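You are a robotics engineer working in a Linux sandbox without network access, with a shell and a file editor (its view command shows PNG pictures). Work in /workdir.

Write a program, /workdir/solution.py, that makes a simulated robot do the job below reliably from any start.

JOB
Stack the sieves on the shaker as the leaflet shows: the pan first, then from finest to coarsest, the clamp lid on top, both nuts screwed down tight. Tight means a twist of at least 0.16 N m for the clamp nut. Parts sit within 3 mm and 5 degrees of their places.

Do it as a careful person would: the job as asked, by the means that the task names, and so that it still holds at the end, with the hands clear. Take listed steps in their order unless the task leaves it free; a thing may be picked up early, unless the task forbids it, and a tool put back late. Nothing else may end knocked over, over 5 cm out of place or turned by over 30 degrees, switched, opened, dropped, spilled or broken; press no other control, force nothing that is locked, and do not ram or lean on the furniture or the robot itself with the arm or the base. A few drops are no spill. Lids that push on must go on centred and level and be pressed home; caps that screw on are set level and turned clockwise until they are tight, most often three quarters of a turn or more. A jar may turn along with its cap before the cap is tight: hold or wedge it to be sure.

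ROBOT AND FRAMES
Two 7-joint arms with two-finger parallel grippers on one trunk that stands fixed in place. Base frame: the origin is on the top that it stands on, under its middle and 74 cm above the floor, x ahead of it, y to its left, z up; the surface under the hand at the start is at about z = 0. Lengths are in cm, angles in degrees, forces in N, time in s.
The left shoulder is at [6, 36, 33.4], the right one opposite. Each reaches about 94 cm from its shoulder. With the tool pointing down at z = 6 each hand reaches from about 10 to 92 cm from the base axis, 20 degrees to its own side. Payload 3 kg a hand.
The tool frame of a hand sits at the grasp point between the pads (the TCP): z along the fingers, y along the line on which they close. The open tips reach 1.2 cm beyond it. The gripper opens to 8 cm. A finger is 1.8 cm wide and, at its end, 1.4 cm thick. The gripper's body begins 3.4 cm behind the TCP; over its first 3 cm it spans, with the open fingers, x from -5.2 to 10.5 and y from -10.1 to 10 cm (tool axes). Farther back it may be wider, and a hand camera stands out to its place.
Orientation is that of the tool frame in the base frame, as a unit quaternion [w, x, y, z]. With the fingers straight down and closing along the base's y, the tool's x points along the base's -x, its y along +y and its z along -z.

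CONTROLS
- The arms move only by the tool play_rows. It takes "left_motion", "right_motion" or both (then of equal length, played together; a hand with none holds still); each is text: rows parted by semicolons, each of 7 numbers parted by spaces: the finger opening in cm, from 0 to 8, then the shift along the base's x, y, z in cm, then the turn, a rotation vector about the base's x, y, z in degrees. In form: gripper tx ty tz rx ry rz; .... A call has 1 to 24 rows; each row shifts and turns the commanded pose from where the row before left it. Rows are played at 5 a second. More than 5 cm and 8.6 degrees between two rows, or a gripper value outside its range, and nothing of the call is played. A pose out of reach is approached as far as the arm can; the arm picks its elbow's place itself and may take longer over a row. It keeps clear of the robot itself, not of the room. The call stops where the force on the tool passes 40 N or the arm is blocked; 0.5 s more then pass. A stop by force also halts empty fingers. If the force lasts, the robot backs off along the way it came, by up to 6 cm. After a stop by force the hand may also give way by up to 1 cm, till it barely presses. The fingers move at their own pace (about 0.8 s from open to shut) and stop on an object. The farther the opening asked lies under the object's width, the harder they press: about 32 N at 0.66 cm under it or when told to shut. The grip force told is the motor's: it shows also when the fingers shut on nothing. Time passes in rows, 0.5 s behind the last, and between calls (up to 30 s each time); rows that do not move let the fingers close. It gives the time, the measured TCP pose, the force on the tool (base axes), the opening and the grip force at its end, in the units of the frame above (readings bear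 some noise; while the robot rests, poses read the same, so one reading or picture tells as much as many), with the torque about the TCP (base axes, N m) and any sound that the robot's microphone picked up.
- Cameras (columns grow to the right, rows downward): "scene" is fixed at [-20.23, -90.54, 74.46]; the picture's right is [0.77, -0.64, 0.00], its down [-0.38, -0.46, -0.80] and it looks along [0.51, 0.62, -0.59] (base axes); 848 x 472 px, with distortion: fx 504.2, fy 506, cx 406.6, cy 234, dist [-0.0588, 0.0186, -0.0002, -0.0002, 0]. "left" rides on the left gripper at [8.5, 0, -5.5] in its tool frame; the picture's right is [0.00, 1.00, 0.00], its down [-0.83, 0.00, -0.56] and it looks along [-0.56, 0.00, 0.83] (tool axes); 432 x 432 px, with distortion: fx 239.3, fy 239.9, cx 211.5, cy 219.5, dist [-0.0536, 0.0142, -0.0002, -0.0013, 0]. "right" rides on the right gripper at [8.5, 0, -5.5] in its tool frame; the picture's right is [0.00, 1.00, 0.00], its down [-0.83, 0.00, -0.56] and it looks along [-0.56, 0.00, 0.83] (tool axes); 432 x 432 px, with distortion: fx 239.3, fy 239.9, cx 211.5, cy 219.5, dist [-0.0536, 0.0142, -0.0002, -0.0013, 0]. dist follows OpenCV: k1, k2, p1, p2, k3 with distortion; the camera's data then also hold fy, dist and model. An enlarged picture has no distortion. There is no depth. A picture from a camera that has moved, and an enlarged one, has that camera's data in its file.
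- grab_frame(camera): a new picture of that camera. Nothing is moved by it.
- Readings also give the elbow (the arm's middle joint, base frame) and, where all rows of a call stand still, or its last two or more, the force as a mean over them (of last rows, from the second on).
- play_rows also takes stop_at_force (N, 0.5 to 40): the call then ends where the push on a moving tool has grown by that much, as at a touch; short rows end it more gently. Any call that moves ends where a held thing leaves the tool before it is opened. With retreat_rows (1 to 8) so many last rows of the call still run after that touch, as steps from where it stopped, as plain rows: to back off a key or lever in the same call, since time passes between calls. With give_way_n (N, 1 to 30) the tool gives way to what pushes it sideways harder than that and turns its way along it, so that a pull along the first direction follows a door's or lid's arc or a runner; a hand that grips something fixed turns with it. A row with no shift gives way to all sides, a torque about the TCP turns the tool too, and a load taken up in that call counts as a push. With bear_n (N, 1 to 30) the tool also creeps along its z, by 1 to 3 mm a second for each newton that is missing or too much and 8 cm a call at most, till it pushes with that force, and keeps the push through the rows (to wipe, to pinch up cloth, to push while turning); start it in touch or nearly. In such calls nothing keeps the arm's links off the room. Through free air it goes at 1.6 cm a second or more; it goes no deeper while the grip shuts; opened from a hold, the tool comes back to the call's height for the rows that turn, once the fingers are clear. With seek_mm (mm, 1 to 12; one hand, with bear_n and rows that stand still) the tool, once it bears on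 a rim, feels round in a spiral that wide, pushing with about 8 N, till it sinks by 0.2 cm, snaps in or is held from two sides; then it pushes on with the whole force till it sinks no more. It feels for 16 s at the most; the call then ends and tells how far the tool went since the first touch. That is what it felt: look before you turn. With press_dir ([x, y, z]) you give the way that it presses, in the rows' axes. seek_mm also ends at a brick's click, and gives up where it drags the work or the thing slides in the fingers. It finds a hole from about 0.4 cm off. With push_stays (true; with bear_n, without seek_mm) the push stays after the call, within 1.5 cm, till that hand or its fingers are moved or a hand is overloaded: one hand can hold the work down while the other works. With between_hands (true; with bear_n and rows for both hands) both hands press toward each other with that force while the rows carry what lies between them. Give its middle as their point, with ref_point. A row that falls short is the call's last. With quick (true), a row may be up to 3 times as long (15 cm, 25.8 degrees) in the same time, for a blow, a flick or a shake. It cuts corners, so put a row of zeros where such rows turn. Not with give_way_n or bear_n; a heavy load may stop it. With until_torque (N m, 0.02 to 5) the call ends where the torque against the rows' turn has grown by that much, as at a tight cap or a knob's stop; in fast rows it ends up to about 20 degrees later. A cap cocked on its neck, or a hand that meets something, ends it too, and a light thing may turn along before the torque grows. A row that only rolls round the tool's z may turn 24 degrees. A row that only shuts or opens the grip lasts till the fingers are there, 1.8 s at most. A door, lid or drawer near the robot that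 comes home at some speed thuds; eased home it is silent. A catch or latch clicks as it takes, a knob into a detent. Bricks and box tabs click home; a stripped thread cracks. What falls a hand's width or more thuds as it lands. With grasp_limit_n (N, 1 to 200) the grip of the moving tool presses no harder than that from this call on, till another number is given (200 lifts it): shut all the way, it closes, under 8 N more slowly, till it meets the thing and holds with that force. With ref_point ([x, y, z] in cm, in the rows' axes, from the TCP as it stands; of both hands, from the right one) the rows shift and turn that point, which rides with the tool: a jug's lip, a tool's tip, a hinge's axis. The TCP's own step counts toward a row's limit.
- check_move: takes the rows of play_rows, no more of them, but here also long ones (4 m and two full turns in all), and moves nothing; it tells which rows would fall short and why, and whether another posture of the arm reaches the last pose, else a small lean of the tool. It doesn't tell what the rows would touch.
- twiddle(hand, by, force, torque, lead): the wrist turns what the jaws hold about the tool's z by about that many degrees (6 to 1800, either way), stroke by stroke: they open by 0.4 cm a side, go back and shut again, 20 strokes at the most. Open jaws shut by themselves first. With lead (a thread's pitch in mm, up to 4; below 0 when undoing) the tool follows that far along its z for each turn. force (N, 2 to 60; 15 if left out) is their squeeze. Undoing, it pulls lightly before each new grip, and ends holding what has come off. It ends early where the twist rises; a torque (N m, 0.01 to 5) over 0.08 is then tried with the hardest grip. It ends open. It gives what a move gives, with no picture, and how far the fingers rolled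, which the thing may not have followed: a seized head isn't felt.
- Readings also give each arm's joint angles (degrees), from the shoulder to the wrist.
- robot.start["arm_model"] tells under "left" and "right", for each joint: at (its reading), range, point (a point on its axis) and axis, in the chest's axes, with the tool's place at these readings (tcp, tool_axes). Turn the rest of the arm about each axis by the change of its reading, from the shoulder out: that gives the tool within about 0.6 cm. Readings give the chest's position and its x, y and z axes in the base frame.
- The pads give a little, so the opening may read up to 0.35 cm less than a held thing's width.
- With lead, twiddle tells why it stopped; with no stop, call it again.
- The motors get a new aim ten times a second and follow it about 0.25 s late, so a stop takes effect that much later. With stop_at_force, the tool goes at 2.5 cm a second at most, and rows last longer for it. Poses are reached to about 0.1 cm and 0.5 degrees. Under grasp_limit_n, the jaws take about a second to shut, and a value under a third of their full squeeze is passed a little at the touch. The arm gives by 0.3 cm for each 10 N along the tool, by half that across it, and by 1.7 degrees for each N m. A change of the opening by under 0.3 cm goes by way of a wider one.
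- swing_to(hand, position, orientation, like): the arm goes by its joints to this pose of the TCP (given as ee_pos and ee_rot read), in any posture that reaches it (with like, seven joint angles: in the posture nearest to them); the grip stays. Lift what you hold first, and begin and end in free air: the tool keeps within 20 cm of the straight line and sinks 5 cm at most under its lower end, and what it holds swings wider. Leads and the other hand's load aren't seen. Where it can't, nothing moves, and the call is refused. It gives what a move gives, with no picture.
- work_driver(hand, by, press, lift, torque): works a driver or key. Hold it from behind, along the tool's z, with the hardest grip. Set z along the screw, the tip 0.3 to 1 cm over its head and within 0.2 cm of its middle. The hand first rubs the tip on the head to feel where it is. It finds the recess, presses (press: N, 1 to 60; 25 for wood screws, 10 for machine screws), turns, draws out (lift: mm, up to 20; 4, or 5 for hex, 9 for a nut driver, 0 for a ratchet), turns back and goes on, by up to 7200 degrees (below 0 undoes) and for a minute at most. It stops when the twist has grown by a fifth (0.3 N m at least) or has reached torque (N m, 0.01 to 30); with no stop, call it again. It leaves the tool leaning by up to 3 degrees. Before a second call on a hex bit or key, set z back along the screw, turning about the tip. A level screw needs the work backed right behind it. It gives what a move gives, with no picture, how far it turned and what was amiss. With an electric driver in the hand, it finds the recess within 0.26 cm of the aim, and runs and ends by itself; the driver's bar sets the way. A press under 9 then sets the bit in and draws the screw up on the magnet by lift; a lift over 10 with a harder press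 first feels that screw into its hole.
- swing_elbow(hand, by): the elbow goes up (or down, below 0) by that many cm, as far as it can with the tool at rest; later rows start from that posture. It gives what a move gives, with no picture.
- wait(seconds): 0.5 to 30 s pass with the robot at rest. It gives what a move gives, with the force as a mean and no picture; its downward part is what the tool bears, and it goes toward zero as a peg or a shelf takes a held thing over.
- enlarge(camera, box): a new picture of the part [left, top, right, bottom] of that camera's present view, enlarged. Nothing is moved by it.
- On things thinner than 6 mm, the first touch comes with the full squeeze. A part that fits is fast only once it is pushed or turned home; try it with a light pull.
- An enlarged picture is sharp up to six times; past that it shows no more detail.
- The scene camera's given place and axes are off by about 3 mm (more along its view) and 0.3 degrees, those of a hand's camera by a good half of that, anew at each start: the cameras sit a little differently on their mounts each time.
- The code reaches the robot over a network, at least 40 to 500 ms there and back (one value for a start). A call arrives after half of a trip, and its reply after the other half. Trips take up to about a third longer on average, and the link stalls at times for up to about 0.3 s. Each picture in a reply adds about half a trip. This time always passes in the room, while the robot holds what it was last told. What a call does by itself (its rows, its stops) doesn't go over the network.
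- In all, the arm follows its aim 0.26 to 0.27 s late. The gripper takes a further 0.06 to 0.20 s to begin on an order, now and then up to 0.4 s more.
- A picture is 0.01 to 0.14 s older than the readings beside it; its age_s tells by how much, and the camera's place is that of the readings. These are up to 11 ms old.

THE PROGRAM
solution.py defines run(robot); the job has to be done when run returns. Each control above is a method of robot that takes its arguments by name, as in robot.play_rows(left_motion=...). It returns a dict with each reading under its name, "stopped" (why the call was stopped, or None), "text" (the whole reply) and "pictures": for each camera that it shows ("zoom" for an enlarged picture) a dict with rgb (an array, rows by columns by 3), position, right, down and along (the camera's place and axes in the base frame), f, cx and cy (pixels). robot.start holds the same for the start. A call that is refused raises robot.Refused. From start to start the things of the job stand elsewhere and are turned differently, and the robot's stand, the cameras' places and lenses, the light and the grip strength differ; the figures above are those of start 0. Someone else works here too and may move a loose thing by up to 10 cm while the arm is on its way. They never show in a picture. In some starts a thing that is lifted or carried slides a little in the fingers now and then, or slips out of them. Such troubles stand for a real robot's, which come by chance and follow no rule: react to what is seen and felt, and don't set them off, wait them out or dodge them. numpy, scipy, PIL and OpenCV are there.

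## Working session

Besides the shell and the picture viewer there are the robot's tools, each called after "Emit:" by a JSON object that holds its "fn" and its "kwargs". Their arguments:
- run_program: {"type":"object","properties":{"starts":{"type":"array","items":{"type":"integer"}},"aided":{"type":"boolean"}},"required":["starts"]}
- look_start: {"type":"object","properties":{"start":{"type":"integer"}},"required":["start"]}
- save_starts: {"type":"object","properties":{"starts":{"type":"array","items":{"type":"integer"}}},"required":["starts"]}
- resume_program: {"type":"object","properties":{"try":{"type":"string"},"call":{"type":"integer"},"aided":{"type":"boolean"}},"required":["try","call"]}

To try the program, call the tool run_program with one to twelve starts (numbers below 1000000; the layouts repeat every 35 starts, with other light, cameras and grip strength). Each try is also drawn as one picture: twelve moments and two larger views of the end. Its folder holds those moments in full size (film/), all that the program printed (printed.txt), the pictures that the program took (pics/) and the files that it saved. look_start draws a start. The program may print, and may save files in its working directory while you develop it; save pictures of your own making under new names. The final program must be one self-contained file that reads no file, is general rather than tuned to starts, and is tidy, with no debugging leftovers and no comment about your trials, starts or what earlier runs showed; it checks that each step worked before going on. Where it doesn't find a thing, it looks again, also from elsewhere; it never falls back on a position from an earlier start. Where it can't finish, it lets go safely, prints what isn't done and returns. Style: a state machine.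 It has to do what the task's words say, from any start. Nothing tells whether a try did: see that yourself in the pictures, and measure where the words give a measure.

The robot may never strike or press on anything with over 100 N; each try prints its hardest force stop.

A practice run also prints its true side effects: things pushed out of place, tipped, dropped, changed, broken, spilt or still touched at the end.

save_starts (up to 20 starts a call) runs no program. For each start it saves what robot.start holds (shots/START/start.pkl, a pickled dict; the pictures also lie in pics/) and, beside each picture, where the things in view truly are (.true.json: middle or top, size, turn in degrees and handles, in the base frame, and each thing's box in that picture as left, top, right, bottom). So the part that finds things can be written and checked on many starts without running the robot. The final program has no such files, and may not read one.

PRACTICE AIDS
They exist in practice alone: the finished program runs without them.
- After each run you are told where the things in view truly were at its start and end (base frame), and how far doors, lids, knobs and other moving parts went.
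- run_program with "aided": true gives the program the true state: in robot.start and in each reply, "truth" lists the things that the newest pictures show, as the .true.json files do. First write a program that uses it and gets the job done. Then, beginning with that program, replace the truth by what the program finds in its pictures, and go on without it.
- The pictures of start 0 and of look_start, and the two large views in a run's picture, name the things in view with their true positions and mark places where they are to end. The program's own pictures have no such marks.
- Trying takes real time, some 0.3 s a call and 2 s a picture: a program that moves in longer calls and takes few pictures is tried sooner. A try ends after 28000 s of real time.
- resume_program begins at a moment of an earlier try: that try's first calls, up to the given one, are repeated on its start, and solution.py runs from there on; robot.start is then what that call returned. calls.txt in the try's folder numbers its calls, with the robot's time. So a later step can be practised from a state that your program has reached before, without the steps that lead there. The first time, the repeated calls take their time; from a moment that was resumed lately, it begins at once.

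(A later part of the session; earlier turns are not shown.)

```bash
cd /workdir && cat src/p1_base.py src/p2_arm.py
```

```text
"""Stack the pan and the sieves on the shaker, fit the clamp lid and screw both nuts tight.

The program is a state machine (class Job).  It finds the things with the hand cameras by
fitting edge models to the pictures, plans the arms' ways in joint space, and checks every
step by touch and by sight.  Lengths are in cm, angles in degrees, the frame is the base's.
"""
import itertools
from dataclasses import dataclass, replace
from enum import Enum

import cv2
import numpy as np
from scipy.optimize import least_squares
from scipy.sparse.csgraph import dijkstra
from scipy.spatial.transform import Rotation

# ---------------------------------------------------------------- the things' dimensions
# Each thing's frame has its origin in the middle of its underside, with z up.
SIEVE_R, SIEVE_INNER_R, SIEVE_H = 5.32, 5.0, 3.8     # the pan is shaped like a sieve
SKIRT_R, SKIRT_H = 4.85, 0.8                         # the part that nests in the one below
BAND_Z = (1.4, 3.25)                                 # the coloured band round a sieve
DECK_HALF, DECK_Z = (6.48, 10.5), 5.1                # the shaker; its rods lie on its y axis
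HOUSING_HALF, HOUSING_Z = (7.8, 12.3), 3.7
RING_R, RING_Z = (5.0, 5.725), 6.07
ROD_Y, ROD_R, ROD_Z, TIP_R = 8.85, 0.4, 23.9, 0.3
LID_DISC_Z, BAR_Z, BAR_HALF = 1.06, 1.97, 1.4        # the lid; its bar lies on its x axis
HOLE_R, KNOB_HALF, KNOB_Z = 0.54, (2.4, 1.1), 4.2
NUT_R, NUT_LOBE, NUT_BORE_R = 1.75, 0.21, 0.47
NUT_COLLAR_R, NUT_COLLAR_H, NUT_H = 1.1, 0.55, 2.0
NUT_SIDE_R, THREAD_PITCH = 1.7, 0.125                # on its side, a nut stands on two lobes
LEAFLET_HALF, LEAFLET_TOP = 21.0, (15.3, 26.5)
BRACKET_X, BRACKET_SIZE = -2.0, (9.7, 2.7, 9.0)      # the plate that carries the robot's mast

Z = np.array([0.0, 0.0, 1.0])
DOWN = np.diag([-1.0, 1.0, -1.0])                    # the tool with its fingers straight down


# ---------------------------------------------------------------- frames
def _turns(degrees, i, j):
    a = np.radians(np.asarray(degrees, float))
    m = np.broadcast_to(np.eye(3), a.shape + (3, 3)).copy()
    m[..., i, i] = m[..., j, j] = np.cos(a)
    m[..., j, i], m[..., i, j] = np.sin(a), -np.sin(a)
    return m


def rot_y(degrees):
    return _turns(degrees, 2, 0)


def rot_z(degrees):
    return _turns(degrees, 0, 1)


def rot(vector):
    return Rotation.from_rotvec(vector, degrees=True).as_matrix()


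def rot_vector(matrix):
    return Rotation.from_matrix(matrix).as_rotvec(degrees=True)


def wrap(degrees, period=360):
    return (degrees + period / 2) % period - period / 2


def norm(v):
    return np.linalg.norm(v, axis=-1)


def unit(v):
    return v / np.maximum(norm(v), 1e-9)[..., None]


@dataclass
class Pose:
    p: np.ndarray
    r: np.ndarray

    @staticmethod
    def upright(x, y, z=0.0, yaw=0.0):
        return Pose(np.array([x, y, z], float), rot_z(yaw))

    def __mul__(self, other):
        return Pose(self.p + self.r @ other.p, self.r @ other.r)

    def __call__(self, points):
        return np.asarray(points, float) @ self.r.T + self.p

    def inverse(self):
        return Pose(-self.p @ self.r, self.r.T)

    def raised(self, height):
        return Pose(self.p + height * Z, self.r)

    def turned(self, yaw):
        return Pose(self.p, rot_z(yaw) @ self.r)

    def nudged(self, step):
        """Shifted by step[:3] and turned by step[3:], both along its own axes."""
        return self * Pose(np.asarray(step[:3], float), rot(step[3:]))

    @property
    def yaw(self):
        return np.degrees(np.arctan2(self.r[1, 0], self.r[0, 0]))

    @property
    def tilt(self):
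        return np.degrees(np.arccos(min(1.0, abs(self.r[2, 2]))))


class Trouble(Exception):
    """A step did not work; the state machine decides what to do about it."""


# ---------------------------------------------------------------- arms and what is in their way
class Obstacles:
    """Upright cylinders and boxes on the table, and a limit to the right of the work."""

    def __init__(self, right_limit):
        self.right_limit = right_limit
        self.cylinders, self.boxes = [], []

    def cylinder(self, centre, radius, top):
        self.cylinders.append([centre[0], centre[1], radius, top])

    def box(self, pose, half):
        self.boxes.append((pose, np.array(half, float)))

    def room(self, points):
        """How far the points are from all but the table."""
        d = points[..., 1] - self.right_limit
        for x, y, radius, top in self.cylinders:
            side = np.hypot(points[..., 0] - x, points[..., 1] - y) - radius
            d = np.minimum(d, np.hypot(np.maximum(side, 0), np.maximum(points[..., 2] - top, 0)))
        for pose, half in self.boxes:
            d = np.minimum(d, norm(np.maximum(np.abs((points - pose.p) @ pose.r) - half, 0)))
        return d

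    def distance(self, points):
        return np.minimum(self.room(points), points[..., 2] + 0.3)


class Arm:
    """Kinematics and shape of one arm.  The left one is the mirror image of the right one."""

    UPPER, FORE, WRIST = np.array([[8.25, 0, 31.6], [-8.25, 0, 38.4], [-8.8, 0, 20.7]])
    PARKED = np.array([0.0, -30, 0, 60, 0, 150, 0])
    # Balls (x, y, z, radius) that cover the links, each in the frame of its link.
    UPPER_BALLS = [[2, 0, 24, 6.5], [8.25, 4, 31.6, 7], [8.25, -4, 31.6, 7]]
    FORE_BALLS = [[0, 0, -32, 6.5], [0, 0, -25, 6], [0, 5, -18, 5], [0, 8, -12, 4.3],
                  [0, 8.5, -6, 4.5], [0, 7.8, 0, 5.5], [0, 4, 0, 5.6], [0, 0, 0, 6.2]]
    WRIST_BALLS = [[-4.4, 0, 0, 6.2]] + [[-8.8, 0, z, 4.7] for z in (-3.5, 0, 3.5, 7)]
    HAND_BALLS = ([[x, y, z, 2.1] for y in np.linspace(-8.4, 8.4, 8)
                   for x, z in ((0, -5.3), (-1.2, -8.2), (1.2, -8.2))]
                  + [[0, -3.8, -13.3, 4], [0, -7, -13.3, 3.3], [-3.5, 0, -5.6, 2.3],
                     [-3.5, 0, -7.5, 2.3], [8.9, 0, -6.2, 2.2], [5.5, 0, -8, 1.5]])

    def __init__(self, name, start):
        model = start["arm_model"][name]
        self.name = name
        self.side = 1 if name == "right" else -1
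        self.shoulder = np.add(model["point"][1], start["chest position"])
        self.low, self.high = np.array(model["range"], float).T

    def frames(self, q):
        """Origins and axes of upper arm, forearm, wrist and tool, for postures q (..., 7)."""
        q = np.moveaxis(np.asarray(q, float), -1, 0)
        upper = rot_z(self.side * q[0]) @ rot_y(q[1]) @ rot_z(self.side * q[2])
        bent = upper @ rot_y(q[3])
        fore = bent @ rot_z(self.side * q[4])
        wrist = fore @ rot_y(q[5])
        centre = self.shoulder + upper @ self.UPPER + bent @ self.FORE
        return [(np.broadcast_to(self.shoulder, centre.shape), upper), (centre, fore),
                (centre, wrist), (centre + wrist @ self.WRIST, wrist @ rot_z(self.side * q[6]))]

    def tool(self, q):
        return Pose(*self.frames(q)[3])

    def margin(self, q):
        return np.minimum(q - self.low, self.high - q).min(-1)

    def postures(self, pose):
        """All postures that put the tool at the pose, for closely spaced angles of joint 7."""
        q7 = np.arange(self.low[6] + 3, self.high[6] - 2, 3.0)
        wrist = pose.r @ rot_z(-self.side * q7)
        reach = pose.p - wrist @ self.WRIST - self.shoulder
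        a, b = norm(self.UPPER), norm(self.FORE)
        kink = np.arctan2(*self.UPPER[::2]) - np.arctan2(*self.FORE[::2])
        found = []
        with np.errstate(invalid="ignore", divide="ignore"):
            q4 = np.degrees(kink + np.arccos((norm(reach) ** 2 - a * a - b * b) / (2 * a * b)))
            w = rot_y(-q4) @ self.UPPER + self.FORE
            m = np.einsum("nji,nj->ni", wrist, reach)
            spread = np.arccos(w[:, 2] / np.hypot(m[:, 0], m[:, 2]))
            for sign in (1, -1):
                q6 = wrap(np.degrees(np.arctan2(-m[:, 0], m[:, 2]) + sign * spread) - 70) + 70
                fore = wrist @ rot_y(-q6)
                n = np.einsum("nji,nj->ni", fore, reach)
                q5 = np.degrees(np.arctan2(-n[:, 1] / w[:, 0], n[:, 0] / w[:, 0]))
                upper = fore @ rot_z(-q5) @ rot_y(-q4)
                q1 = np.degrees(np.arctan2(upper[:, 1, 2], upper[:, 0, 2]))
                q2 = np.degrees(np.arccos(upper[:, 2, 2].clip(-1, 1)))
                q3 = np.degrees(np.arctan2(upper[:, 2, 1], -upper[:, 2, 0]))
                for turn, lean in ((0, q2), (180, -q2)):
                    found.append(np.stack([self.side * wrap(q1 + turn), lean,
                                           self.side * wrap(q3 + turn), q4,
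                                           self.side * q5, q6, q7], 1))
            q = np.vstack(found)
            return q[self.margin(q) > 2]

    def strain(self, q):
        """How far postures are from an easy one: elbow up, nothing twisted or near its end."""
        elbow = self.frames(q)[0][1] @ self.UPPER
        return (0.12 * np.maximum(0, 16 - self.margin(q)) + 0.006 * np.abs(q[..., 2])
                + 0.008 * np.abs(q[..., 4]) + 0.1 * np.maximum(0, 22 - elbow[..., 2])
                + 0.06 * np.maximum(0, 62 - q[..., 3]) + 0.04 * np.maximum(0, 5 - q[..., 5]))

    def nearest(self, pose, q):
        """The postures at the pose into which the postures q go over; NaN where there is none."""
        options = np.vstack([self.postures(pose), np.full(7, 999)])
        found = options[norm(options - q[..., None, :]).argmin(-1)]
        change = found - q
        change[..., 0] = change[..., 2] = change[..., 0] + change[..., 2]   # they may offset
        return np.where(np.abs(change).max(-1, keepdims=True) < 70, found, np.nan)

    def easy_postures(self, pose):
        q = self.postures(pose)
        return q[np.argsort(self.strain(q))[:27:2]]

    def ways_down(self, pose, rise):
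        """Rows of postures by which the arm may come straight down on the pose."""
        steps = [self.easy_postures(pose.raised(rise))]
        for height in np.linspace(rise, 0, 2 + int(rise / 6))[1:]:
            steps.append(self.nearest(pose.raised(height), steps[-1]))
        return np.stack(steps, 1)[np.isfinite(steps[-1][:, 0])]

    def clearance(self, q, obstacles, extra=()):
        """Least gap between arm and obstacles; extra holds more balls, in the tool's frame."""
        mirror = [1, self.side, 1, 1]
        links = [np.multiply(balls, mirror) for balls in
                 (self.UPPER_BALLS, self.FORE_BALLS, self.WRIST_BALLS, self.HAND_BALLS)]
        links[3] = np.vstack([links[3], np.reshape(extra, (-1, 4))])
        centres = np.concatenate([p[..., None, :] + balls[:, :3] @ np.swapaxes(r, -1, -2)
                                  for (p, r), balls in zip(self.frames(q), links)], -2)
        radii = np.concatenate([balls[:, 3] for balls in links])
        gap = obstacles.distance(centres)
        own = centres[..., len(links[0]) + 2:, :] - self.shoulder
        column = np.hypot(np.hypot(own[..., 0], own[..., 1]), np.maximum(own[..., 2], 0)) - 7.5
        gap[..., len(links[0]) + 2:] = np.minimum(gap[..., len(links[0]) + 2:], column)
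        return (gap - radii).min(-1)

    def waypoints(self, start, goal):
        """Postures by way of which the arm may go from start to goal."""
        vias = [start, goal]
        for q in (start, goal):
            pose = self.tool(q)
            vias += [self.nearest(pose.raised(h), q) for h in (6, 13, 20, 27)]
            vias += [q + [0, lean, 0, bend, 0, 0, 0]
                     for lean, bend in ((0, -18), (0, -36), (-15, 0), (-15, -25))]
        for q1, (q2, q4), share in itertools.product(
                range(-40, 90, 20), ((-20, 160), (10, 135), (-35, 142), (-5, 122), (-15, 110)),
                (0.2, 0.8)):
            vias.append([q1, q2, 0, q4, 0, 180 - q2 - q4, start[6] + share * (goal - start)[6]])
        return np.array(vias[:2] + [q for q in vias[2:] if self.margin(np.array(q)) > 3])

    def route(self, start, goal, obstacles, extra=(), max_tilt=180):
        """Postures from start to goal with clear straight lines in joint space between them."""
        vias = self.waypoints(start, goal)
        room = self.clearance(vias, obstacles, extra)
        keep = (room > 2.5) | (np.arange(len(vias)) < 2)
        vias, room = vias[keep], room[keep]
        lengths = norm((vias[:, None] - vias) * [1, 1.3, 0.7, 1, 0.5, 0.5, 0.3]) + 10
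        checked = set()
        for _ in range(400):
            total, before = dijkstra(lengths, indices=0, return_predecessors=True)
            if not np.isfinite(total[1]):
                break
            path = [1]
            while path[0] != 0:
                path.insert(0, before[path[0]])
            for i, j in zip(path, path[1:]):
                if (i, j) in checked:
                    continue
                q = np.linspace(vias[i], vias[j], 3 + int(np.abs(vias[i] - vias[j]).max() / 1.5))
                tilt = np.degrees(np.arccos(-self.frames(q)[3][1][:, 2, 2].clip(-1, 1)))
                needed = min(2.5, min(room[i], room[j]) - 0.2)
                if tilt.max() > max_tilt or self.clearance(q, obstacles, extra).min() < needed:
                    lengths[i, j] = lengths[j, i] = 0
                    break
                checked.add((i, j))
            else:
                return vias[path]
        return None

    def legs(self, start, goal, bend):
        """A line in joint space, cut so that the tool strays little from a plain move."""
        for count in range(1, 16):
            stops = np.linspace(start, goal, 2 * count + 1)
            p, r = self.frames(stops)[3]
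            turn = rot_vector(r[2::2] @ np.swapaxes(r[:-1:2], 1, 2))
            stray = rot_vector(rot(turn / 2) @ r[:-1:2] @ np.swapaxes(r[1::2], 1, 2))
            if norm(stray).max() < bend and norm(p[1::2] - (p[2::2] + p[:-1:2]) / 2).max() < 5:
                break
        return stops[2::2]
```

```bash
cd /workdir && cat src/p4_hand.py && sed -n 1,330p src/p5_job.py
```

```text
# ---------------------------------------------------------------- a hand
CARRY_TILT = 55             # how far the tool may lean while it carries something


def finger_balls(opening):
    return [[0, side * (opening / 2 + y), z, radius] for side in (1, -1)
            for y, z, radius in ((0.7, 0.3, 1.1), (1.5, -2.0, 1.5))]


class Hand:
    """One arm with its gripper and its camera."""

    def __init__(self, robot, name):
        self.robot, self.name = robot, name
        self.arm = Arm(name, robot.start)
        self.order = 8.0                # the opening that is asked of the fingers
        self.drift = np.zeros(3), np.eye(3)     # from the readings' frame to the pictures'
        self.mount = np.zeros(6)        # how far the camera is off its given place
        self.shaker = None              # the shaker's pose as this arm measures it
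        self.view = None                # the camera's last picture
        self.barrel = 0.0               # its lens's first coefficient of distortion
        self.setbacks = []              # poses at which something went wrong
        self.read(robot.start)

    @property
    def pose(self):
        return Pose(self.reading.p + self.drift[0], self.drift[1] @ self.reading.r)

    def read(self, reply):
        """Takes over a reply's readings; returns why the call was stopped, if it was."""
        w, x, y, z = reply[f"{self.name}_ee_rot"]
        self.reading = Pose(np.array(reply[f"{self.name}_ee_pos"], float),
                            Rotation.from_quat([x, y, z, w]).as_matrix())
        self.q = np.array(reply[f"{self.name}_joint angles"], float)
        self.opening = reply[f"{self.name}_grip_width"]
        self.touched = "leant on" in reply.get("text", "")
        return reply.get("stopped")

    def setbacks_near(self, pose):
        return sum(norm((old.p - pose.p)[:2]) < 4 and norm(rot_vector(old.r @ pose.r.T)) < 20
                   for old in self.setbacks)

    def wait(self, seconds=0.5):
        self.read(self.robot.wait(seconds=seconds))

    def play(self, rows, **options):
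        """Plays rows of shift and turn; returns why they were stopped, if they were."""
        text = ";".join(" ".join(f"{v:.4f}" for v in (self.order, *row)) for row in rows)
        return self.read(self.robot.play_rows(**{f"{self.name}_motion": text}, **options))

    def set_fingers(self, opening):
        self.order = opening
        self.play(np.zeros((4, 6)))

    def twiddle(self, degrees, torque):
        """Turns a nut along its thread, stroke by stroke; returns why that stopped, if it did."""
        stopped = self.read(self.robot.twiddle(hand=self.name, by=degrees, torque=torque,
                                               lead=10 * THREAD_PITCH * (1 if degrees > 0 else -1)))
        self.order = float(np.clip(self.opening, NUTS.opening, 8))
        return stopped

    def move(self, target, pace=2.0, **options):
        step = np.r_[target.p - self.pose.p, rot_vector(target.r @ self.pose.r.T)]
        count = int(np.clip(np.ceil(max(norm(step[:3]) / pace, norm(step[3:]) / 4)), 1, 24))
        return self.play([step / count] * count, **options)

    def go(self, target, **options):
        """A straight move that is to touch nothing."""
        self.confirm(self.move(target, **options))
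        self.confirm("it fell short" if norm(target.p - self.pose.p) > 1.0 else None)

    def confirm(self, stopped):
        """Raises Trouble if the last move was stopped or the arm touched something in it."""
        if stopped or self.touched:
            reason = (stopped or "the arm touched something").split(": ", 1)[-1].split(";")[0]
            raise Trouble(f"the {self.name} hand did not get through: {reason}")

    def settle(self, target, tolerance=0.06):
        """Goes to a pose close by as exactly as the joints' friction allows."""
        for share in (1.0, *[0.6] * 7):
            shift, turn = target.p - self.pose.p, rot_vector(target.r @ self.pose.r.T)
            if norm(shift * [1, 1, 0.5]) < tolerance and norm(turn) < 6 * tolerance:
                break
            self.go(Pose(self.pose.p + share * shift, rot(share * turn) @ self.pose.r), pace=0.5)

    def swing(self, goal, obstacles, load=()):
        """Goes to a posture, round the obstacles; load holds balls that cover what it carries."""
        carrying = len(load) > 0
        extra = [*finger_balls(self.opening), *load]
        path = self.arm.route(self.q, goal, obstacles, extra, CARRY_TILT if carrying else 180)
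        if path is None:
            raise Trouble(f"the {self.name} arm finds no free way")
        for start, end in zip(path, path[1:]):
            for q in self.arm.legs(start, end, 2.5 if carrying else 12):
                self.hop(q)

    def hop(self, q, cuts=2):
        """One swing of the joints.  If it is refused, shorter ones are tried, then a plain move."""
        pose = self.arm.tool(q)
        x, y, z, w = Rotation.from_matrix(pose.r).as_quat()
        try:
            reply = self.robot.swing_to(hand=self.name, position=pose.p.tolist(),
                                        orientation=[w, x, y, z], like=q.tolist())
        except self.robot.Refused:
            if cuts:
                for stop in np.linspace(self.q, q, 4)[1:]:
                    self.hop(stop, cuts - 1)
            else:
                self.go(pose, stop_at_force=15)
        else:
            self.confirm(self.read(reply))

    def look(self):
        self.wait()
        data = self.robot.grab_frame(camera=self.name)["pictures"][self.name]
        self.view = Picture(data, self.mount, self.opening)
        self.drift = self.view.tool.p - self.reading.p, self.view.tool.r @ self.reading.r.T
        self.barrel = data["dist"][0]
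        return self.view

    def zoom(self, point, radius):
        """An enlarged part of the last view, round a ball."""
        view = self.view
        offset = view.project(point) - view.centre
        size = np.array(view.image.shape[1::-1])
        half = np.clip(1.08 * radius * view.scale(point) * np.hypot(1, norm(offset) / view.f),
                       size[0] / 12, size.min() / 2 - 1)
        middle = view.centre + offset * (1 + self.barrel * (norm(offset) / view.f) ** 2)
        middle = middle.clip(half, size - half)
        box = [int(v) for v in (*(middle - half), *(middle + half))]
        data = self.robot.enlarge(camera=self.name, box=box)["pictures"]["zoom"]
        return Picture(data, self.mount, self.opening)

    def close_up(self, shape, pose):
        return self.zoom(pose([0, 0, shape.middle]), shape.size)


# ---------------------------------------------------------------- how each kind of thing is handled
@dataclass(eq=False)
class Kind:
    name: str
    shape: Shape
    count: int              # how many of them the job needs
    circle: tuple           # radius and height of the circle by which it is spotted
    period: float           # the turn after which it looks the same; 0 if it is round
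    grips: list             # its possible poses in the frame of an upright tool
    leans: tuple            # how the tool may lean, about its closing line, to put it in its place
    opening: float          # of the fingers, before and after the grip
    width: tuple            # the range of openings at which the fingers hold it
    balls: list             # (x, y, z, radius): they cover it
    righting: Pose = None   # if it has fallen over: the pose in which to let it go on the table


WALL_R = 5.12               # where flat pads on either side of a sieve's wall have their middle
RIM_BALLS = [[x, y, z, 2.3] for x, y, z, *_ in loop(3.6, 1.9, 10)]
SIEVES = Kind("sieve", PAN, 5, (WALL_R, SIEVE_H), 0,
              [Pose(np.array([0, y, 2.9]), DOWN) for y in (WALL_R, -WALL_R)], (0, 22),
              3.0, (0.12, 0.9), RIM_BALLS)
LIDS = Kind("lid", LID, 1, (WALL_R, LID_DISC_Z), 180, [Pose(3.5 * Z, DOWN)], (0, 22),
            5.0, (1.6, 2.5), RIM_BALLS + [[x, 0, 1.5, 1.6] for x in (-9, -7, 7, 9)])
NUT_GRIP_Z = 1.9
NUTS = Kind("nut", NUT, 2, (NUT_R, NUT_H), 72,
            [Pose(NUT_GRIP_Z * Z, rot_z(yaw) @ DOWN) for yaw in (0, 18, 180, 198)], (0,),
            5.5, (3.0, 4.1), [[0, 0, 1.2, 2.3]])
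KINDS = [SIEVES, LIDS, NUTS]


def fallen_nuts(shape, period, hold):
    """A nut that lies like this is taken by a leaning tool and let go nearly a quarter turn on."""
    turned = Pose(np.zeros(3), rot_y(75))
    lowest = (turned * shape.lie)(shape.edges[:, :3])[:, 2].min()
    grips = [Pose(np.array(hold), rot_z(yaw) @ DOWN) for yaw in (0, 180)]
    return replace(NUTS, shape=shape, period=period, grips=grips, leans=(45, -30),
                   righting=turned.raised(-lowest))


NUT_LIES = [NUTS, fallen_nuts(NUT_ON_SIDE, 360, (-0.3, 0, 2.2)),
            fallen_nuts(NUT_ON_HEAD, 72, (-0.4, 0, 1.8))]


@dataclass(eq=False)
class Thing:
    kind: Kind
    pose: Pose
    pitch: float = 0.0      # of a sieve's mesh; 0 for the pan

    @property
    def shape(self):
        return SIEVE if self.pitch else self.kind.shape

    @property
    def name(self):
        if self.kind is not SIEVES:
            return self.kind.name
        return f"sieve with wires {10 * self.pitch:.1f} mm apart" if self.pitch else "pan"

    def balls(self, grip):
        """Balls in the tool's frame that cover it when it is held like this."""
        balls = np.array(self.kind.balls)
        return np.c_[grip(balls[:, :3]), balls[:, 3]]


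@dataclass
class Plan:
    hand: Hand
    grip: Pose              # the thing in the tool's frame
    pick: Pose              # the thing on the table, turned to suit the grip
    place: Pose             # the thing in its place
    pick_q: np.ndarray      # the arm's postures above both
    place_q: np.ndarray
    final: bool             # False if the place is only a better spot on the table


class State(Enum):
    """Each state is carried out by the method of Job that its value names."""
    SURVEY = "survey"
    CALIBRATE = "calibrate"
    INSPECT = "inspect"
    CHOOSE = "choose"
    APPROACH = "approach"
    GRASP = "grasp"
    CARRY = "carry"
    SET_DOWN = "set_down"
    SEAT = "seat"
    START_NUT = "start_nut"
    REACH_NUT = "reach_nut"
    SCREW = "screw"
    RELEASE = "release"
    CHECK = "check"
    RECOVER = "recover"
    REVIEW = "review"
    ABANDON = "abandon"
    PARK = "park"
    DONE = "done"


STEPS = ["the pan", "the finest sieve", "the second sieve", "the third sieve", "the coarsest sieve",
         "the lid", "the first nut", "the second nut"]
PATIENCE = 12               # troubles in a row after which the job is given up
DETOUR_LEANS = (0, 22, -20, 35, 45)
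EFFORTS = (4.5, 7, np.inf)  # what a way down may cost; the lowest limit that gives a plan holds
HOVER, LOW_HOVER = 9.0, 3.5     # how far above its grip the hand looks at a thing
OVER_RODS = ROD_Z + 3.0     # the height of a carried thing's underside above the shaker
STACK_STEP = SIEVE_H - SKIRT_H
PAN_Z = RING_Z - SKIRT_H
NUT_HOME_Z = PAN_Z + SIEVES.count * STACK_STEP + BAR_Z
TIGHT = 0.3                 # N m: well over the 0.16 that counts as tight
PROBES = np.vstack([np.zeros((2, 2)), loop(0.1, 0, 5)[:, :2], loop(0.2, 0, 8)[:, :2]])
SURVEY_VIEWS = [("left", 43, 12), ("left", 43, 42), ("right", 43, -12), ("right", 43, -40)]
CALIBRATION_VIEWS = [(-45, 10), (0, 34), (45, 0), (90, 34), (135, 10), (90, -15), (45, 45)]


# ---------------------------------------------------------------- the job
class Job:
    def __init__(self, robot):
        self.robot = robot
        self.hands = {name: Hand(robot, name) for name in ("left", "right")}
        self.shaker = self.leaflet = None
        self.right_limit = -53.0
        self.loose, self.placed = [], []
        self.hints = []                 # spots where a view showed something as big as a nut
        self.thing = self.plan = self.hand = None
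        self.grip = None                # the held thing in the tool's frame
        self.first_nut = None           # with its plan; it is tried again after the second
        self.troubles = 0

    def run(self, state=State.SURVEY):
        while state is not State.DONE:
            try:
                state = getattr(self, state.value)()
            except (Trouble, self.robot.Refused) as trouble:
                print(f"{state.name}: {trouble}")
                self.troubles += 1
                if self.troubles <= PATIENCE + 2:
                    state = State.RECOVER
                else:
                    state = State.ABANDON if self.troubles == PATIENCE + 3 else State.DONE
        rest = STEPS[len(self.placed):]
        print("Not done: " + ", ".join(rest) if rest else "The stack is built and clamped.")

    # ------------------------------------------------------------ what is where
    def obstacles(self, hand, without=None):
        found = Obstacles(self.right_limit)
        found.cylinder((-0.5, 0), 5, 7)                         # the mast: foot, bracket and pole
        found.box(Pose.upright(BRACKET_X, 0), BRACKET_SIZE)
        found.box(Pose(np.array([-10.0, 0, 50]), rot_y(-13)), (3, 3, 45))
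        for other in self.hands.values():
            if other is not hand:
                found.cylinder(other.arm.shoulder, 10, 75)
                found.box(Pose(other.arm.shoulder, np.eye(3)), (8, 15, 9))
        if self.shaker is None or self.leaflet is None:
            found.box(Pose.upright(55, 0), (35, 50, LEAFLET_TOP[1]))
            return found
        shaker = hand.shaker or self.shaker
        found.box(shaker, (*HOUSING_HALF, HOUSING_Z))
        found.box(shaker, (*DECK_HALF, DECK_Z))
        stacked = min(SIEVES.count, len(self.placed))
        found.cylinder(shaker.p, RING_R[1], RING_Z + STACK_STEP * stacked)
        for y in (ROD_Y, -ROD_Y):
            found.cylinder(shaker([0, y, 0]), ROD_R, ROD_Z)
        if len(self.placed) > SIEVES.count:
            found.box(shaker.raised(ROD_Z - 1), (2, ROD_Y + 2, 1.6))
        back, height = LEAFLET_TOP
        face = Pose(np.array([back, 0, height]) / 2, rot_y(np.degrees(np.arctan2(back, height))))
        found.box(self.leaflet * face, (0.5, LEAFLET_HALF + 1, norm(face.p)))
        found.box(self.leaflet * Pose.upright(back + 2, 0), (2, LEAFLET_HALF + 1, height))
        for thing in self.loose:
            if thing is without:
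                continue
            if thing.kind in NUT_LIES:
                found.cylinder(thing.pose.p, NUT_R + NUT_LOBE, 2 * thing.shape.middle)
            elif thing.kind is SIEVES:
                found.cylinder(thing.pose.p, SIEVE_R, SIEVE_H)
            else:
                found.cylinder(thing.pose.p, SIEVE_R, LID_DISC_Z)
                found.box(thing.pose, (ROD_Y + BAR_HALF, BAR_HALF, BAR_Z))
                found.box(thing.pose, (*KNOB_HALF, KNOB_Z))
        return found

    def missing(self, kind):
        return kind.count - sum(thing.kind.name == kind.name for thing in self.loose + self.placed)

    def all_found(self):
        return self.shaker and self.leaflet and not any(map(self.missing, KINDS))

    def nut_handled(self):
        return self.thing is not None and self.thing.kind in NUT_LIES

    def target(self, hand):
        """Where the next thing belongs, and the turns about z in which it may be put there."""
        level = len(self.placed)
        if level <= SIEVES.count:
            pose = hand.shaker * Pose.upright(0, 0, PAN_Z + STACK_STEP * level)
            return pose, np.arange(0, 360, 10) if level < SIEVES.count else (90, -90)
        side = 1 if level == SIEVES.count + 1 else -1
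        return hand.shaker * Pose.upright(0, side * ROD_Y, ROD_Z), np.arange(0, 360, 20)

    def near_shaker(self, point):
        return self.shaker and norm((point - self.shaker.p)[:2]) < 14 and point[2] > DECK_Z

    # ------------------------------------------------------------ looking
    def take(self, hand):
        """Makes this hand the working one; the other waits out of the way."""
        for other in sorted(self.hands.values(), key=lambda other: other is not self.hand):
            if other is not hand and norm(other.q - Arm.PARKED) > 20:
                self.hand = other
                other.swing(Arm.PARKED, self.obstacles(other))
        self.hand = hand

    def viewpoint(self, hand, position, turn):
        """The posture that puts the camera at the position, and its cost; or None, inf."""
        q = hand.arm.easy_postures(Pose(position - turn @ CAMERA.p, turn))
        room = hand.arm.clearance(q, self.obstacles(hand), finger_balls(8))
        cost = np.where(room > 3, hand.arm.strain(q) + 0.4 * np.maximum(0, 4 - room), np.inf)
        return (q[cost.argmin()], cost.min()) if np.isfinite(cost).any() else (None, np.inf)

    def can_reach(self, hand, q):
        return hand.arm.route(hand.q, q, self.obstacles(hand), finger_balls(8)) is not None

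    def view_from(self, hand, q):
        self.take(hand)
        if hand.order < 8:
            hand.set_fingers(8)
        hand.swing(q, self.obstacles(hand))
        return hand.look()

    def views_of(self, point, distance, count, pitches=(22, 45)):
        """Looks at a point from so many sides in turn; yields the hand that is looking."""
        options, used = [], []
        for hand, yaw, pitch in itertools.product(self.hands.values(), range(0, 360, 40), pitches):
            turn = rot_z(yaw + 17 * self.troubles) @ rot_y(pitch) @ DOWN
            position = point - distance * turn @ SIGHT
            if self.obstacles(hand).room(np.linspace(position, point, 30)[:-8]).min() > 0:
                q, cost = self.viewpoint(hand, position, turn)
                if q is not None:
                    options.append((cost + 1.0 * (hand is not self.hand), hand, q, position))
        for _, hand, q, position in sorted(options, key=lambda option: option[0]):
            if (len(used) < count and all(norm(position - old) > distance / 4 for old in used)
                    and self.can_reach(hand, q)):
                used.append(position)
                self.view_from(hand, q)
                yield hand

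    def taken(self, spot, radius):
        """Whether something that is known already stands in the way of a thing at the spot."""
        if self.shaker and (abs(self.shaker.inverse()(spot)[:2]) < HOUSING_HALF).all():
            return True
        if self.leaflet:
            back, side, _ = self.leaflet.inverse()(spot)
            if back > -1 and abs(side) < LEAFLET_HALF + 1:
                return True
        return any(norm((thing.pose.p - spot)[:2]) < radius + thing.kind.circle[0] - 1.5
                   for thing in self.loose)

    def identify(self, hand, shape, spot, height, period):
        """The pose of the shape whose circle was seen at the spot, if a close-up confirms it."""
        guess = Pose.upright(*at_height(hand.view, spot, height)[:2])
        guess = search(shape, guess, hand.view, (0.6, 0.6, 0, 0, 0, period / 2))
        outline = guess(loop(shape.size * 0.8, shape.middle)[:, :3])
        if score(shape, guess, hand.view) < 0.5 or hand.view.shows(outline).mean() < 0.8:
            return None
        picture = hand.close_up(shape, guess)
        pose, quality = locate(shape, guess, picture, 0.4, period / 30)
        if shape is NUT and self.nut_handled():
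            if locate(NUT_ON_HEAD, pose, picture, 1.0, 36)[1] > quality - 0.1:
                return None
        return pose if quality > 0.66 else None

    def scan(self, hand):
        """Notes the things of the job that the hand's last view shows."""
        spots = round_spots(hand.view, WALL_R, SIEVE_H, 0.2)
        small_spots = round_spots(hand.view, NUT_R, NUT_H, 0.15)
        for spot in spots:
            self.shaker = self.shaker or self.identify(hand, SHAKER, spot, RING_Z, 180)
        for kind in KINDS:
            radius, height = kind.circle
            for spot in small_spots if kind is NUTS else spots:
                if self.missing(kind) and not self.taken(spot, radius):
                    pose = self.identify(hand, kind.shape, spot, height, kind.period)
                    if pose and not self.taken(pose.p, radius):
                        self.loose.append(Thing(kind, pose))
                        self.right_limit = min(self.right_limit, pose.p[1] - 16)
        self.hints.extend(small_spots)

    def find_fallen_nut(self):
        """A nut that has been in the fingers may lie any way up.  The spot where most views
        showed something of its size is looked at from several sides."""
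        hints = np.reshape([spot for spot in self.hints if not self.taken(spot, NUT_R)], (-1, 3))
        group = max(norm(hints[:, None] - hints) < 1.5, key=sum, default=[])
        if sum(group) < 2:
            return
        spot, self.hints = hints[group].mean(0), list(hints[~group])
        pictures = [hand.zoom(spot, 4.5) for hand in self.views_of(spot, 25, 3, pitches=(-10, 65))]
        best, found = 0.52, None
        for picture, kind in itertools.product(pictures, NUT_LIES):
            for yaw in range(0, kind.period, 72):
                pose, _ = locate(kind.shape, Pose.upright(*spot[:2], 0, yaw), picture, 1.5, 36)
                pose = refine(kind.shape, pose, pictures, UPRIGHT)
                quality = sum(score(kind.shape, pose, each) for each in pictures) / 3
                if quality > best:
                    best, found = quality, Thing(kind, Pose.upright(*pose.p[:2], 0, pose.yaw))
        if found:
            self.loose.append(found)

    def aim(self):
        """Looks at the thing that the hand is above, and corrects the plan's pick."""
        thing, plan, hand = self.thing, self.plan, self.hand
        picture = hand.look()
        if thing.kind in NUT_LIES:
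            picture = hand.zoom(plan.pick([0, 0, 1]), 3.5)
        pose, quality = locate(thing.shape, plan.pick, picture, 0.9, 4 if thing.kind.period else 0)
        if quality < 0.5:
            raise Trouble(f"the {thing.name} is not where it was")
        thing.pose = plan.pick = pose
        return pose * plan.grip.inverse()

    def holding(self):
        return self.grip is not None and self.hand.opening > 0.12

    def measure_grip(self):
        """Looks how the thing lies in the fingers; returns whether that is still as planned."""
        hand, thing = self.hand, self.thing
        picture = hand.look()
        if not self.holding():
            raise Trouble(f"the {thing.name} is not in the fingers")
```

```bash
cd /workdir && sed -n 330,740p src/p5_job.py
```

```text
            raise Trouble(f"the {thing.name} is not in the fingers")
        fits = []
        for turn in (0, 10, -10, 20, -20):          # it may have swivelled between the pads
            guess = picture.tool * Pose(np.zeros(3), rot_y(turn)) * self.grip
            fits.append(fit(thing.shape, guess, picture, (0.5, 0.1, 0.8, 0, 6, 0),
                            (0.3, 0.1, 0.5, 1, 5, 1), picture.tool))
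            if fits[-1][1] > 0.55:
                break
        pose, quality = max(fits, key=lambda found: found[1])
        if quality < 0.45:
            return False
        off = self.plan.grip * pose.inverse() * picture.tool
        if thing.kind in NUT_LIES:      # a nut is too small to tell more than how far it has sunk
            expected = picture.tool * self.grip
            pose = expected.raised(pose.p[2] - expected.p[2])
        self.grip = picture.tool.inverse() * pose
        least, most = thing.kind.width
        return norm(off.p) < 1.1 and norm(rot_vector(off.r)[:2]) < 7 and least < hand.opening < most

    def check_grip(self):
        if not self.measure_grip() and self.plan.final:
            raise Trouble(f"the {self.thing.name} does not lie in the fingers as it should")

    def see_nut(self, picture, rod, height):
        """The pose of a nut at about this height on the rod, or None."""
        pose, quality = fit(NUT, Pose.upright(*rod.p[:2], height), picture,
                            (0.08, 0.08, 0.8, 0, 0, 36), (0.05, 0.05, 0.5, 0.5, 0.5, 10))
        return pose if quality > 0.45 else None

    def see_seated(self, picture, place):
        """Whether the picture shows the present sieve or lid level and home in its place."""
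        pose, quality = fit(self.thing.shape, place, picture,
                            (0.25, 0.25, 0, 0, 0, 0), (0.2, 0.2, 0.1, 1, 1, 1))
        return quality > 0.5 and pose.tilt < 2.5 and norm(pose.p - place.p) < 0.35

    # ------------------------------------------------------------ planning
    def best_way_down(self, hand, poses, rise, limit):
        """Of the tool poses, the one that the arm can come down on most easily and with a good
        view: its index, its cost and the posture at the top of the way."""
        arm, fingers = hand.arm, np.array(finger_balls(self.thing.kind.opening))
        obstacles = self.obstacles(hand, without=self.thing)
        best = None, limit, None
        for index, pose in enumerate(poses):
            room = min(obstacles.distance(pose(fingers[:, :3])) - fingers[:, 3])
            if room < 0.5:
                continue
            sight = np.linspace(pose(CAMERA.p) + LOW_HOVER * Z, pose.p, 12)[:-2]
            ways = arm.ways_down(pose, rise)
            cost = (2 * arm.strain(ways).mean(1) + max(0, 2 - room) + 2 * hand.setbacks_near(pose)
                    + 2 * max(0, 1.2 - obstacles.room(sight).min()))
            ways, cost = ways[cost < best[1]], cost[cost < best[1]]
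            room = arm.clearance(ways, obstacles).min(1)
            cost += np.where(room > 0.5, 0.4 * np.maximum(0, 4 - room) ** 2, np.inf)
            if (cost < best[1]).any():
                best = index, cost.min(), ways[cost.argmin(), 0]
        return best

    def best_place(self, hand, grip, spot, limit):
        """The present thing's pose in its place, or else at the spot, with the cost and posture."""
        if spot:
            target, turns, rise = spot, np.arange(0, 360, 20), HOVER
        else:
            target, turns = self.target(hand)
            rise, limit = OVER_RODS - target.p[2], np.inf
        places = [target.turned(yaw) for yaw in turns]
        tools = [pose * grip.inverse() for pose in places]
        index, cost, q = self.best_way_down(hand, tools, rise, limit)
        return None if index is None else places[index], cost, q

    def holds(self, leans, limit):
        """Ways to take hold of the present thing: cost, hand, grip, its pose and the posture."""
        thing, kind = self.thing, self.thing.kind
        picks = [thing.pose.turned(yaw) for yaw in np.arange(0, 360, kind.period or 15)]
        for hand, grip, lean in itertools.product(self.hands.values(), kind.grips, leans):
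            grip = Pose(np.zeros(3), rot_y(-lean)) * grip
            tools = [pose * grip.inverse() for pose in picks]
            index, cost, q = self.best_way_down(hand, tools, HOVER, limit)
            if index is not None:
                cost += 0.3 * (hand is not self.hand) + abs(lean) / 30
                yield cost, hand, grip, picks[index], q

    def best_plan(self, leans, spots, limit):
        """The cheapest way to take the present thing to one of the spots; None is its place."""
        holds = list(self.holds(leans, limit))
        for spot in spots if holds else ():
            options = []
            for cost, hand, grip, pick, pick_q in holds:
                place, place_cost, place_q = self.best_place(hand, grip, spot, limit)
                if place:
                    plan = Plan(hand, grip, pick, place, pick_q, place_q, spot is None)
                    options.append((cost + place_cost, plan))
            for _, plan in sorted(options, key=lambda option: option[0])[:8]:
                extra = [*finger_balls(0), *self.thing.balls(plan.grip)]
                obstacles = self.obstacles(plan.hand, without=self.thing)
                way = plan.hand.arm.route(plan.pick_q, plan.place_q, obstacles, extra, CARRY_TILT)
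                if way is not None and self.can_reach(plan.hand, plan.pick_q):
                    return plan
        return None

    def free_spots(self, point):
        """Some spots on the table where the present thing has room and is easy to take again;
        roomy and near ones first."""
        spots = np.array(list(itertools.product(range(20, 56, 4), range(-44, 48, 4), [0.0])))
        room = np.min([self.obstacles(hand, without=self.thing).room(spots + z * Z)
                       for hand in self.hands.values() for z in (1, 10, 20)], 0)
        room -= self.thing.shape.size
        order = np.argsort(norm((spots - point)[:, :2]) - 2.5 * np.minimum(room, 8))
        found = []
        for spot in spots[order[room[order] > 1.5]][self.troubles % 3::3]:
            tools = [Pose(spot + 2.5 * Z, rot_z(yaw) @ DOWN) for yaw in range(0, 360, 45)]
            if len(found) < 8 and any(self.best_way_down(hand, tools, HOVER, EFFORTS[0])[0]
                                      is not None for hand in self.hands.values()):
                found.append(Pose.upright(*spot))
        return found

    # ------------------------------------------------------------ moving what is held
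    def enter(self, place, mouth):
        """Lowers the held thing past the height above its place at which a fit begins.  Where it
        comes down on an edge, it is lifted and tried a little to the side."""
        hand = self.hand
        for aside in PROBES:
            aim = place * Pose.upright(*aside)
            self.check_grip()
            hand.settle(aim.raised(mouth + 0.3) * self.grip.inverse())
            hand.move(aim.raised(mouth - 0.55) * self.grip.inverse(), pace=0.2, stop_at_force=5)
            self.check_grip()
            pose = hand.pose * self.grip
            if pose.p[2] + SKIRT_R * np.radians(pose.tilt) < place.p[2] + mouth - 0.25:
                return
            hand.go(hand.pose.raised(0.8), pace=0.4)
        raise Trouble(f"the {self.thing.name} does not go in")

    def let_go(self, rise):
        hand = self.hand
        hand.set_fingers(max(hand.order, self.thing.kind.opening))
        self.grip = None
        hand.go(hand.pose.raised(3), stop_at_force=6)
        hand.go(hand.pose.raised(max(0, rise - 3)))

    def done_with_thing(self):
        if self.thing not in self.placed:
            self.loose = [thing for thing in self.loose if thing is not self.thing]
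            self.placed.append(self.thing)
        self.troubles = 0
        return State.CHOOSE

    # ------------------------------------------------------------ the states
    def survey(self):
        """Finds the shaker, the leaflet and all loose things; first from high up, then closer."""
        last = self.thing.pose.p if self.thing else np.array([30.0, 0, 0])
        self.loose, self.hints, self.plan, views = [], [], None, []
        for name, x, y in SURVEY_VIEWS:
            hand, shift = self.hands[name], 4 * np.sin(2.0 * self.troubles)
            q, _ = self.viewpoint(hand, np.array([x + shift, y + shift, 55]), rot_y(30) @ DOWN)
            if q is not None:
                views.append(self.view_from(hand, q))
                self.scan(hand)
        self.leaflet = self.leaflet or find_leaflet(views)
        if self.shaker is None or self.leaflet is None:
            raise Trouble("the shaker or the leaflet was not found")
        tiles = np.array(list(itertools.product((12, 34, 56), range(-55, 60, 22), [0.0])))
        closer = itertools.chain(self.views_of(last, 38, 3), *(
            self.views_of(tile, 38, 1) for tile in tiles[np.argsort(norm(tiles - last))]))
        while not self.all_found() and (hand := next(closer, None)):
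            self.scan(hand)
            if self.missing(NUTS) and self.nut_handled():
                self.find_fallen_nut()
        if not self.all_found():
            names = [kind.name for kind in KINDS if self.missing(kind)]
            raise Trouble("not found: " + ", ".join(names))
        return State.CALIBRATE

    def calibrate(self):
        """Measures each camera's place on its hand, and where that hand finds the shaker."""
        for hand in sorted(self.hands.values(), key=lambda hand: hand is not self.hand):
            if hand.shaker:
                continue
            views = []
            for yaw, pitch in CALIBRATION_VIEWS:
                turn = rot_z(hand.arm.side * yaw + 10 * self.troubles) @ rot_y(pitch) @ DOWN
                q, _ = self.viewpoint(hand, self.shaker([0, 0, 8]) - 41 * turn @ SIGHT, turn)
                if q is None or len(views) == 5:
                    continue
                self.view_from(hand, q)
                whole = hand.close_up(SHAKER, self.shaker)
                pose = search(SHAKER, self.shaker, whole, (0.8, 0.8, 0.6, 0, 0, 1))
                tips = pose([[0, y, ROD_Z - 1] for y in (ROD_Y, -ROD_Y)])
                details = [hand.zoom(tip, 2.5) for tip in tips if hand.view.shows(tip)]
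                pose = refine(SHAKER, pose, [whole, *details], (2, 2, 2, 0.3, 0.3, 5))
                if score(SHAKER, pose, whole) > 0.6:
                    views.append((whole.given, whole.camera.inverse() * pose))
            mount, shaker, error = calibrate(views, self.shaker)
            if len(views) < 4 or error > 0.06:
                raise Trouble(f"the {hand.name} camera's views of the shaker disagree")
            hand.mount, hand.shaker = mount, shaker
        return State.INSPECT

    def inspect(self):
        """Measures the mesh of each loose sieve from close by."""
        sieves = [thing for thing in self.loose if thing.kind is SIEVES]
        for thing in sorted(sieves, key=lambda thing: thing.pose.p[1] * self.hand.arm.side):
            for hand in self.views_of(thing.pose.p, 30, 3):
                pose, quality = locate(PAN, thing.pose, hand.view, 0.9, 0)
                if quality > 0.55:
                    thing.pose, thing.pitch = pose, mesh_pitch(hand.zoom(pose.p + Z, 3.2), pose)
                    break
            else:
                raise Trouble("a sieve is not where it was")
        pitches = np.array([thing.pitch for thing in self.placed if thing.kind is SIEVES]
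                           + sorted(thing.pitch for thing in sieves))
        if pitches[0] > 0 or (pitches[1:] <= 1.4 * pitches[:-1]).any():
            raise Trouble("the meshes could not be told apart")
        return State.CHOOSE

    def choose(self):
        """Picks the next thing and plans its way; if need be, by way of a better spot."""
        if self.troubles > PATIENCE:
            return State.PARK
        if not self.loose:
            if not self.first_nut:
                return State.PARK
            (self.thing, self.plan), self.first_nut = self.first_nut, None
            return State.REACH_NUT
        order = [kind.name for kind in KINDS]
        self.thing = min(self.loose, key=lambda thing: (order.index(thing.kind.name), thing.pitch))
        kind, spots = self.thing.kind, self.free_spots(self.thing.pose.p)
        goals = [spot * kind.righting for spot in spots] if kind.righting else [None]
        just_moved = self.plan and not self.plan.final
        for limit in EFFORTS[1:] if just_moved else EFFORTS:
            self.plan = (self.best_plan(kind.leans, goals, limit)
                         or self.best_plan(DETOUR_LEANS, spots, limit))
            if self.plan:
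                return State.APPROACH
        raise Trouble(f"neither arm can take the {self.thing.name} to its place")

    def approach(self):
        hand = self.plan.hand
        self.take(hand)
        hand.swing(self.plan.pick_q, self.obstacles(hand))
        tool = self.aim()
        hand.order = self.thing.kind.opening
        hand.go(tool.raised(LOW_HOVER), stop_at_force=8)
        return State.GRASP

    def grasp(self):
        hand, tool = self.hand, self.aim()
        hand.settle(tool.raised(LOW_HOVER), 0.2)
        hand.go(tool, pace=0.3, stop_at_force=5)
        hand.settle(tool, 0.08)
        hand.set_fingers(0)
        self.grip = hand.pose.inverse() * self.plan.pick
        self.check_grip()
        hand.go(tool.raised(HOVER), pace=1.0)
        self.check_grip()
        return State.CARRY

    def carry(self):
        obstacles = self.obstacles(self.hand, without=self.thing)
        self.hand.swing(self.plan.place_q, obstacles, self.thing.balls(self.grip))
        self.check_grip()
        if not self.plan.final:
            return State.SET_DOWN
        return State.START_NUT if self.thing.kind is NUTS else State.SEAT

    def set_down(self):
        hand, place = self.hand, self.plan.place
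        hand.go(place.raised(2.0) * self.grip.inverse(), stop_at_force=6)
        hand.move(place.raised(-0.3) * self.grip.inverse(), pace=0.2, stop_at_force=4)
        self.thing.pose = place
        self.let_go(HOVER)
        self.troubles += 1
        return State.SURVEY if place.tilt > 1 else State.CHOOSE

    def seat(self):
        """Nests a sieve in the one below, or slides the lid over the rods and into the top one."""
        hand, place = self.hand, self.plan.place
        onto_rods = ROD_Z - LID_DISC_Z - place.p[2]
        mouths = [onto_rods, SKIRT_H] if self.thing.kind is LIDS else [SKIRT_H]
        hand.go(place.raised(OVER_RODS - place.p[2]) * self.grip.inverse())
        hand.go(place.raised(mouths[0] + 1.5) * self.grip.inverse(), stop_at_force=8)
        for mouth in mouths:
            self.enter(place, mouth)
        hand.settle(place.raised(0.25) * self.grip.inverse())       # draws the stack onto the axis
        hand.move(place.raised(-0.1) * self.grip.inverse(), pace=0.15, stop_at_force=4)
        return State.RELEASE

    def start_nut(self):
        """Feels the nut onto the tip of its rod."""
        hand, place = self.hand, self.plan.place
        hand.go(place.raised(1.5) * self.grip.inverse(), stop_at_force=6)
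        self.check_grip()
        for width in (3, 5):
            hand.settle(place.raised(0.5) * self.grip.inverse())
            hand.play(np.zeros((6, 6)), bear_n=4, seek_mm=width)
            self.measure_grip()
            self.thing.pose = hand.pose * self.grip
            if self.thing.pose.p[2] < ROD_Z - 0.35:
                self.grip = None
                return State.SCREW
        raise Trouble("the nut does not go onto its rod")

    def reach_nut(self):
        """Brings the open fingers round a nut that is on its rod."""
        hand, rod = self.plan.hand, self.plan.place
        self.view_from(hand, self.plan.place_q)
        pose = self.see_nut(hand.view, rod, NUT_HOME_Z + 0.5)
        if not pose:
            raise Trouble("the nut is not on its rod")
        self.thing.pose, hand.order = pose, NUTS.opening
        tool = Pose(np.r_[rod.p[:2], pose.p[2] + NUT_GRIP_Z], (rod * self.plan.grip.inverse()).r)
        hand.settle(tool.raised(LOW_HOVER), 0.2)
        hand.go(tool, pace=0.3, stop_at_force=5)
        hand.settle(tool, 0.08)
        return State.SCREW

    def screw(self):
        """Turns the nut until it is down on the lid and the twist has risen to TIGHT."""
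        hand, rod = self.hand, self.plan.place
        for _ in range(7):
            stopped = hand.twiddle(1800, TIGHT)
            pose = self.see_nut(hand.look(), rod, hand.pose.p[2] - NUT_GRIP_Z)
            if not pose:
                raise Trouble("the nut is not on its rod")
            self.thing.pose = pose
            if stopped and "torque asked" in stopped and pose.p[2] < NUT_HOME_Z + 0.35:
                return State.RELEASE
            hand.go(Pose(np.r_[rod.p[:2], pose.p[2] + NUT_GRIP_Z], hand.pose.r), stop_at_force=8)
            if stopped and pose.p[2] > ROD_Z - 1.0:       # jammed at the start of the thread
                hand.twiddle(-180, TIGHT)
        raise Trouble("the nut does not come tight")

    def release(self):
        self.let_go(OVER_RODS + 4 - self.hand.pose.p[2])
        return State.CHECK

    def check(self):
        """Looks whether the thing stayed home when the hand let go."""
        hand, thing, place = self.hand, self.thing, self.plan.place
        hand.set_fingers(8)
        picture = hand.look()
        if thing.kind is NUTS:
            pose = self.see_nut(picture, place, NUT_HOME_Z)
            home = pose and pose.p[2] < NUT_HOME_Z + 0.35
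            if home and len(self.placed) == SIEVES.count + 1:
                self.first_nut = thing, self.plan
        else:
            home = self.see_seated(picture, place)
        if not home:
            raise Trouble(f"the {thing.name} is not seen in its place")
        return self.done_with_thing()

    def recover(self):
        """Gets the hand clear; then it puts down what it holds, or looks where the thing is."""
        hand, thing = self.hand, self.thing
        if hand is None:
            return State.SURVEY if self.troubles <= PATIENCE else State.PARK
        hand.wait()
        hand.setbacks.append(hand.pose)
        at_shaker = self.near_shaker(hand.pose.p)
        clear = hand.pose.raised(max(0, (OVER_RODS if at_shaker else HOVER) + 4 - hand.pose.p[2]))
        lifted = self.holding() and (hand.pose * self.grip).p[2] > 0.3
        caught = lifted and hand.move(clear, pace=1.0, stop_at_force=15) and at_shaker
        if caught or not lifted:
            self.grip = None            # it is gone, still on the table, or caught on a rod
            if hand.order < 3:
                hand.set_fingers(thing.kind.opening)
            hand.move(clear, pace=1.0, stop_at_force=15)
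        if self.holding():
            spots = [*self.free_spots(hand.pose.p), self.plan.pick]
            for limit, spot in itertools.product(EFFORTS, spots):
                place, _, q = self.best_place(hand, self.grip, spot, limit)
                if place:
                    self.plan = Plan(hand, self.grip, self.plan.pick, place, hand.q, q, False)
                    return State.CARRY
            raise Trouble(f"there is no room to put the {thing.name} down")
        if self.troubles > PATIENCE:
            return State.PARK
        return State.REVIEW if at_shaker and self.plan and self.plan.final else State.SURVEY

    def review(self):
        """Looks from other sides whether the thing is in its place after all."""
        thing = self.thing
        for hand in self.views_of(self.plan.place.p + 2 * Z, 30, 3, pitches=(0, 60)):
            place = hand.shaker * self.plan.hand.shaker.inverse() * self.plan.place
            if thing.kind is NUTS:
                if self.see_nut(hand.zoom(place.p, 3.5), place, NUT_HOME_Z + 0.5):
                    return State.REACH_NUT
            elif self.see_seated(hand.close_up(thing.shape, place), place):
                return self.done_with_thing()
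        return State.SURVEY

    def abandon(self):
        """The last resort: what is held goes straight down until it rests, and is let go."""
        if self.holding():
            self.hand.move(self.hand.pose.raised(-self.hand.pose.p[2]), stop_at_force=4)
            self.let_go(HOVER)
        return State.PARK

    def park(self):
        self.take(None)
        return State.DONE


def run(robot):
    Job(robot).run()
```

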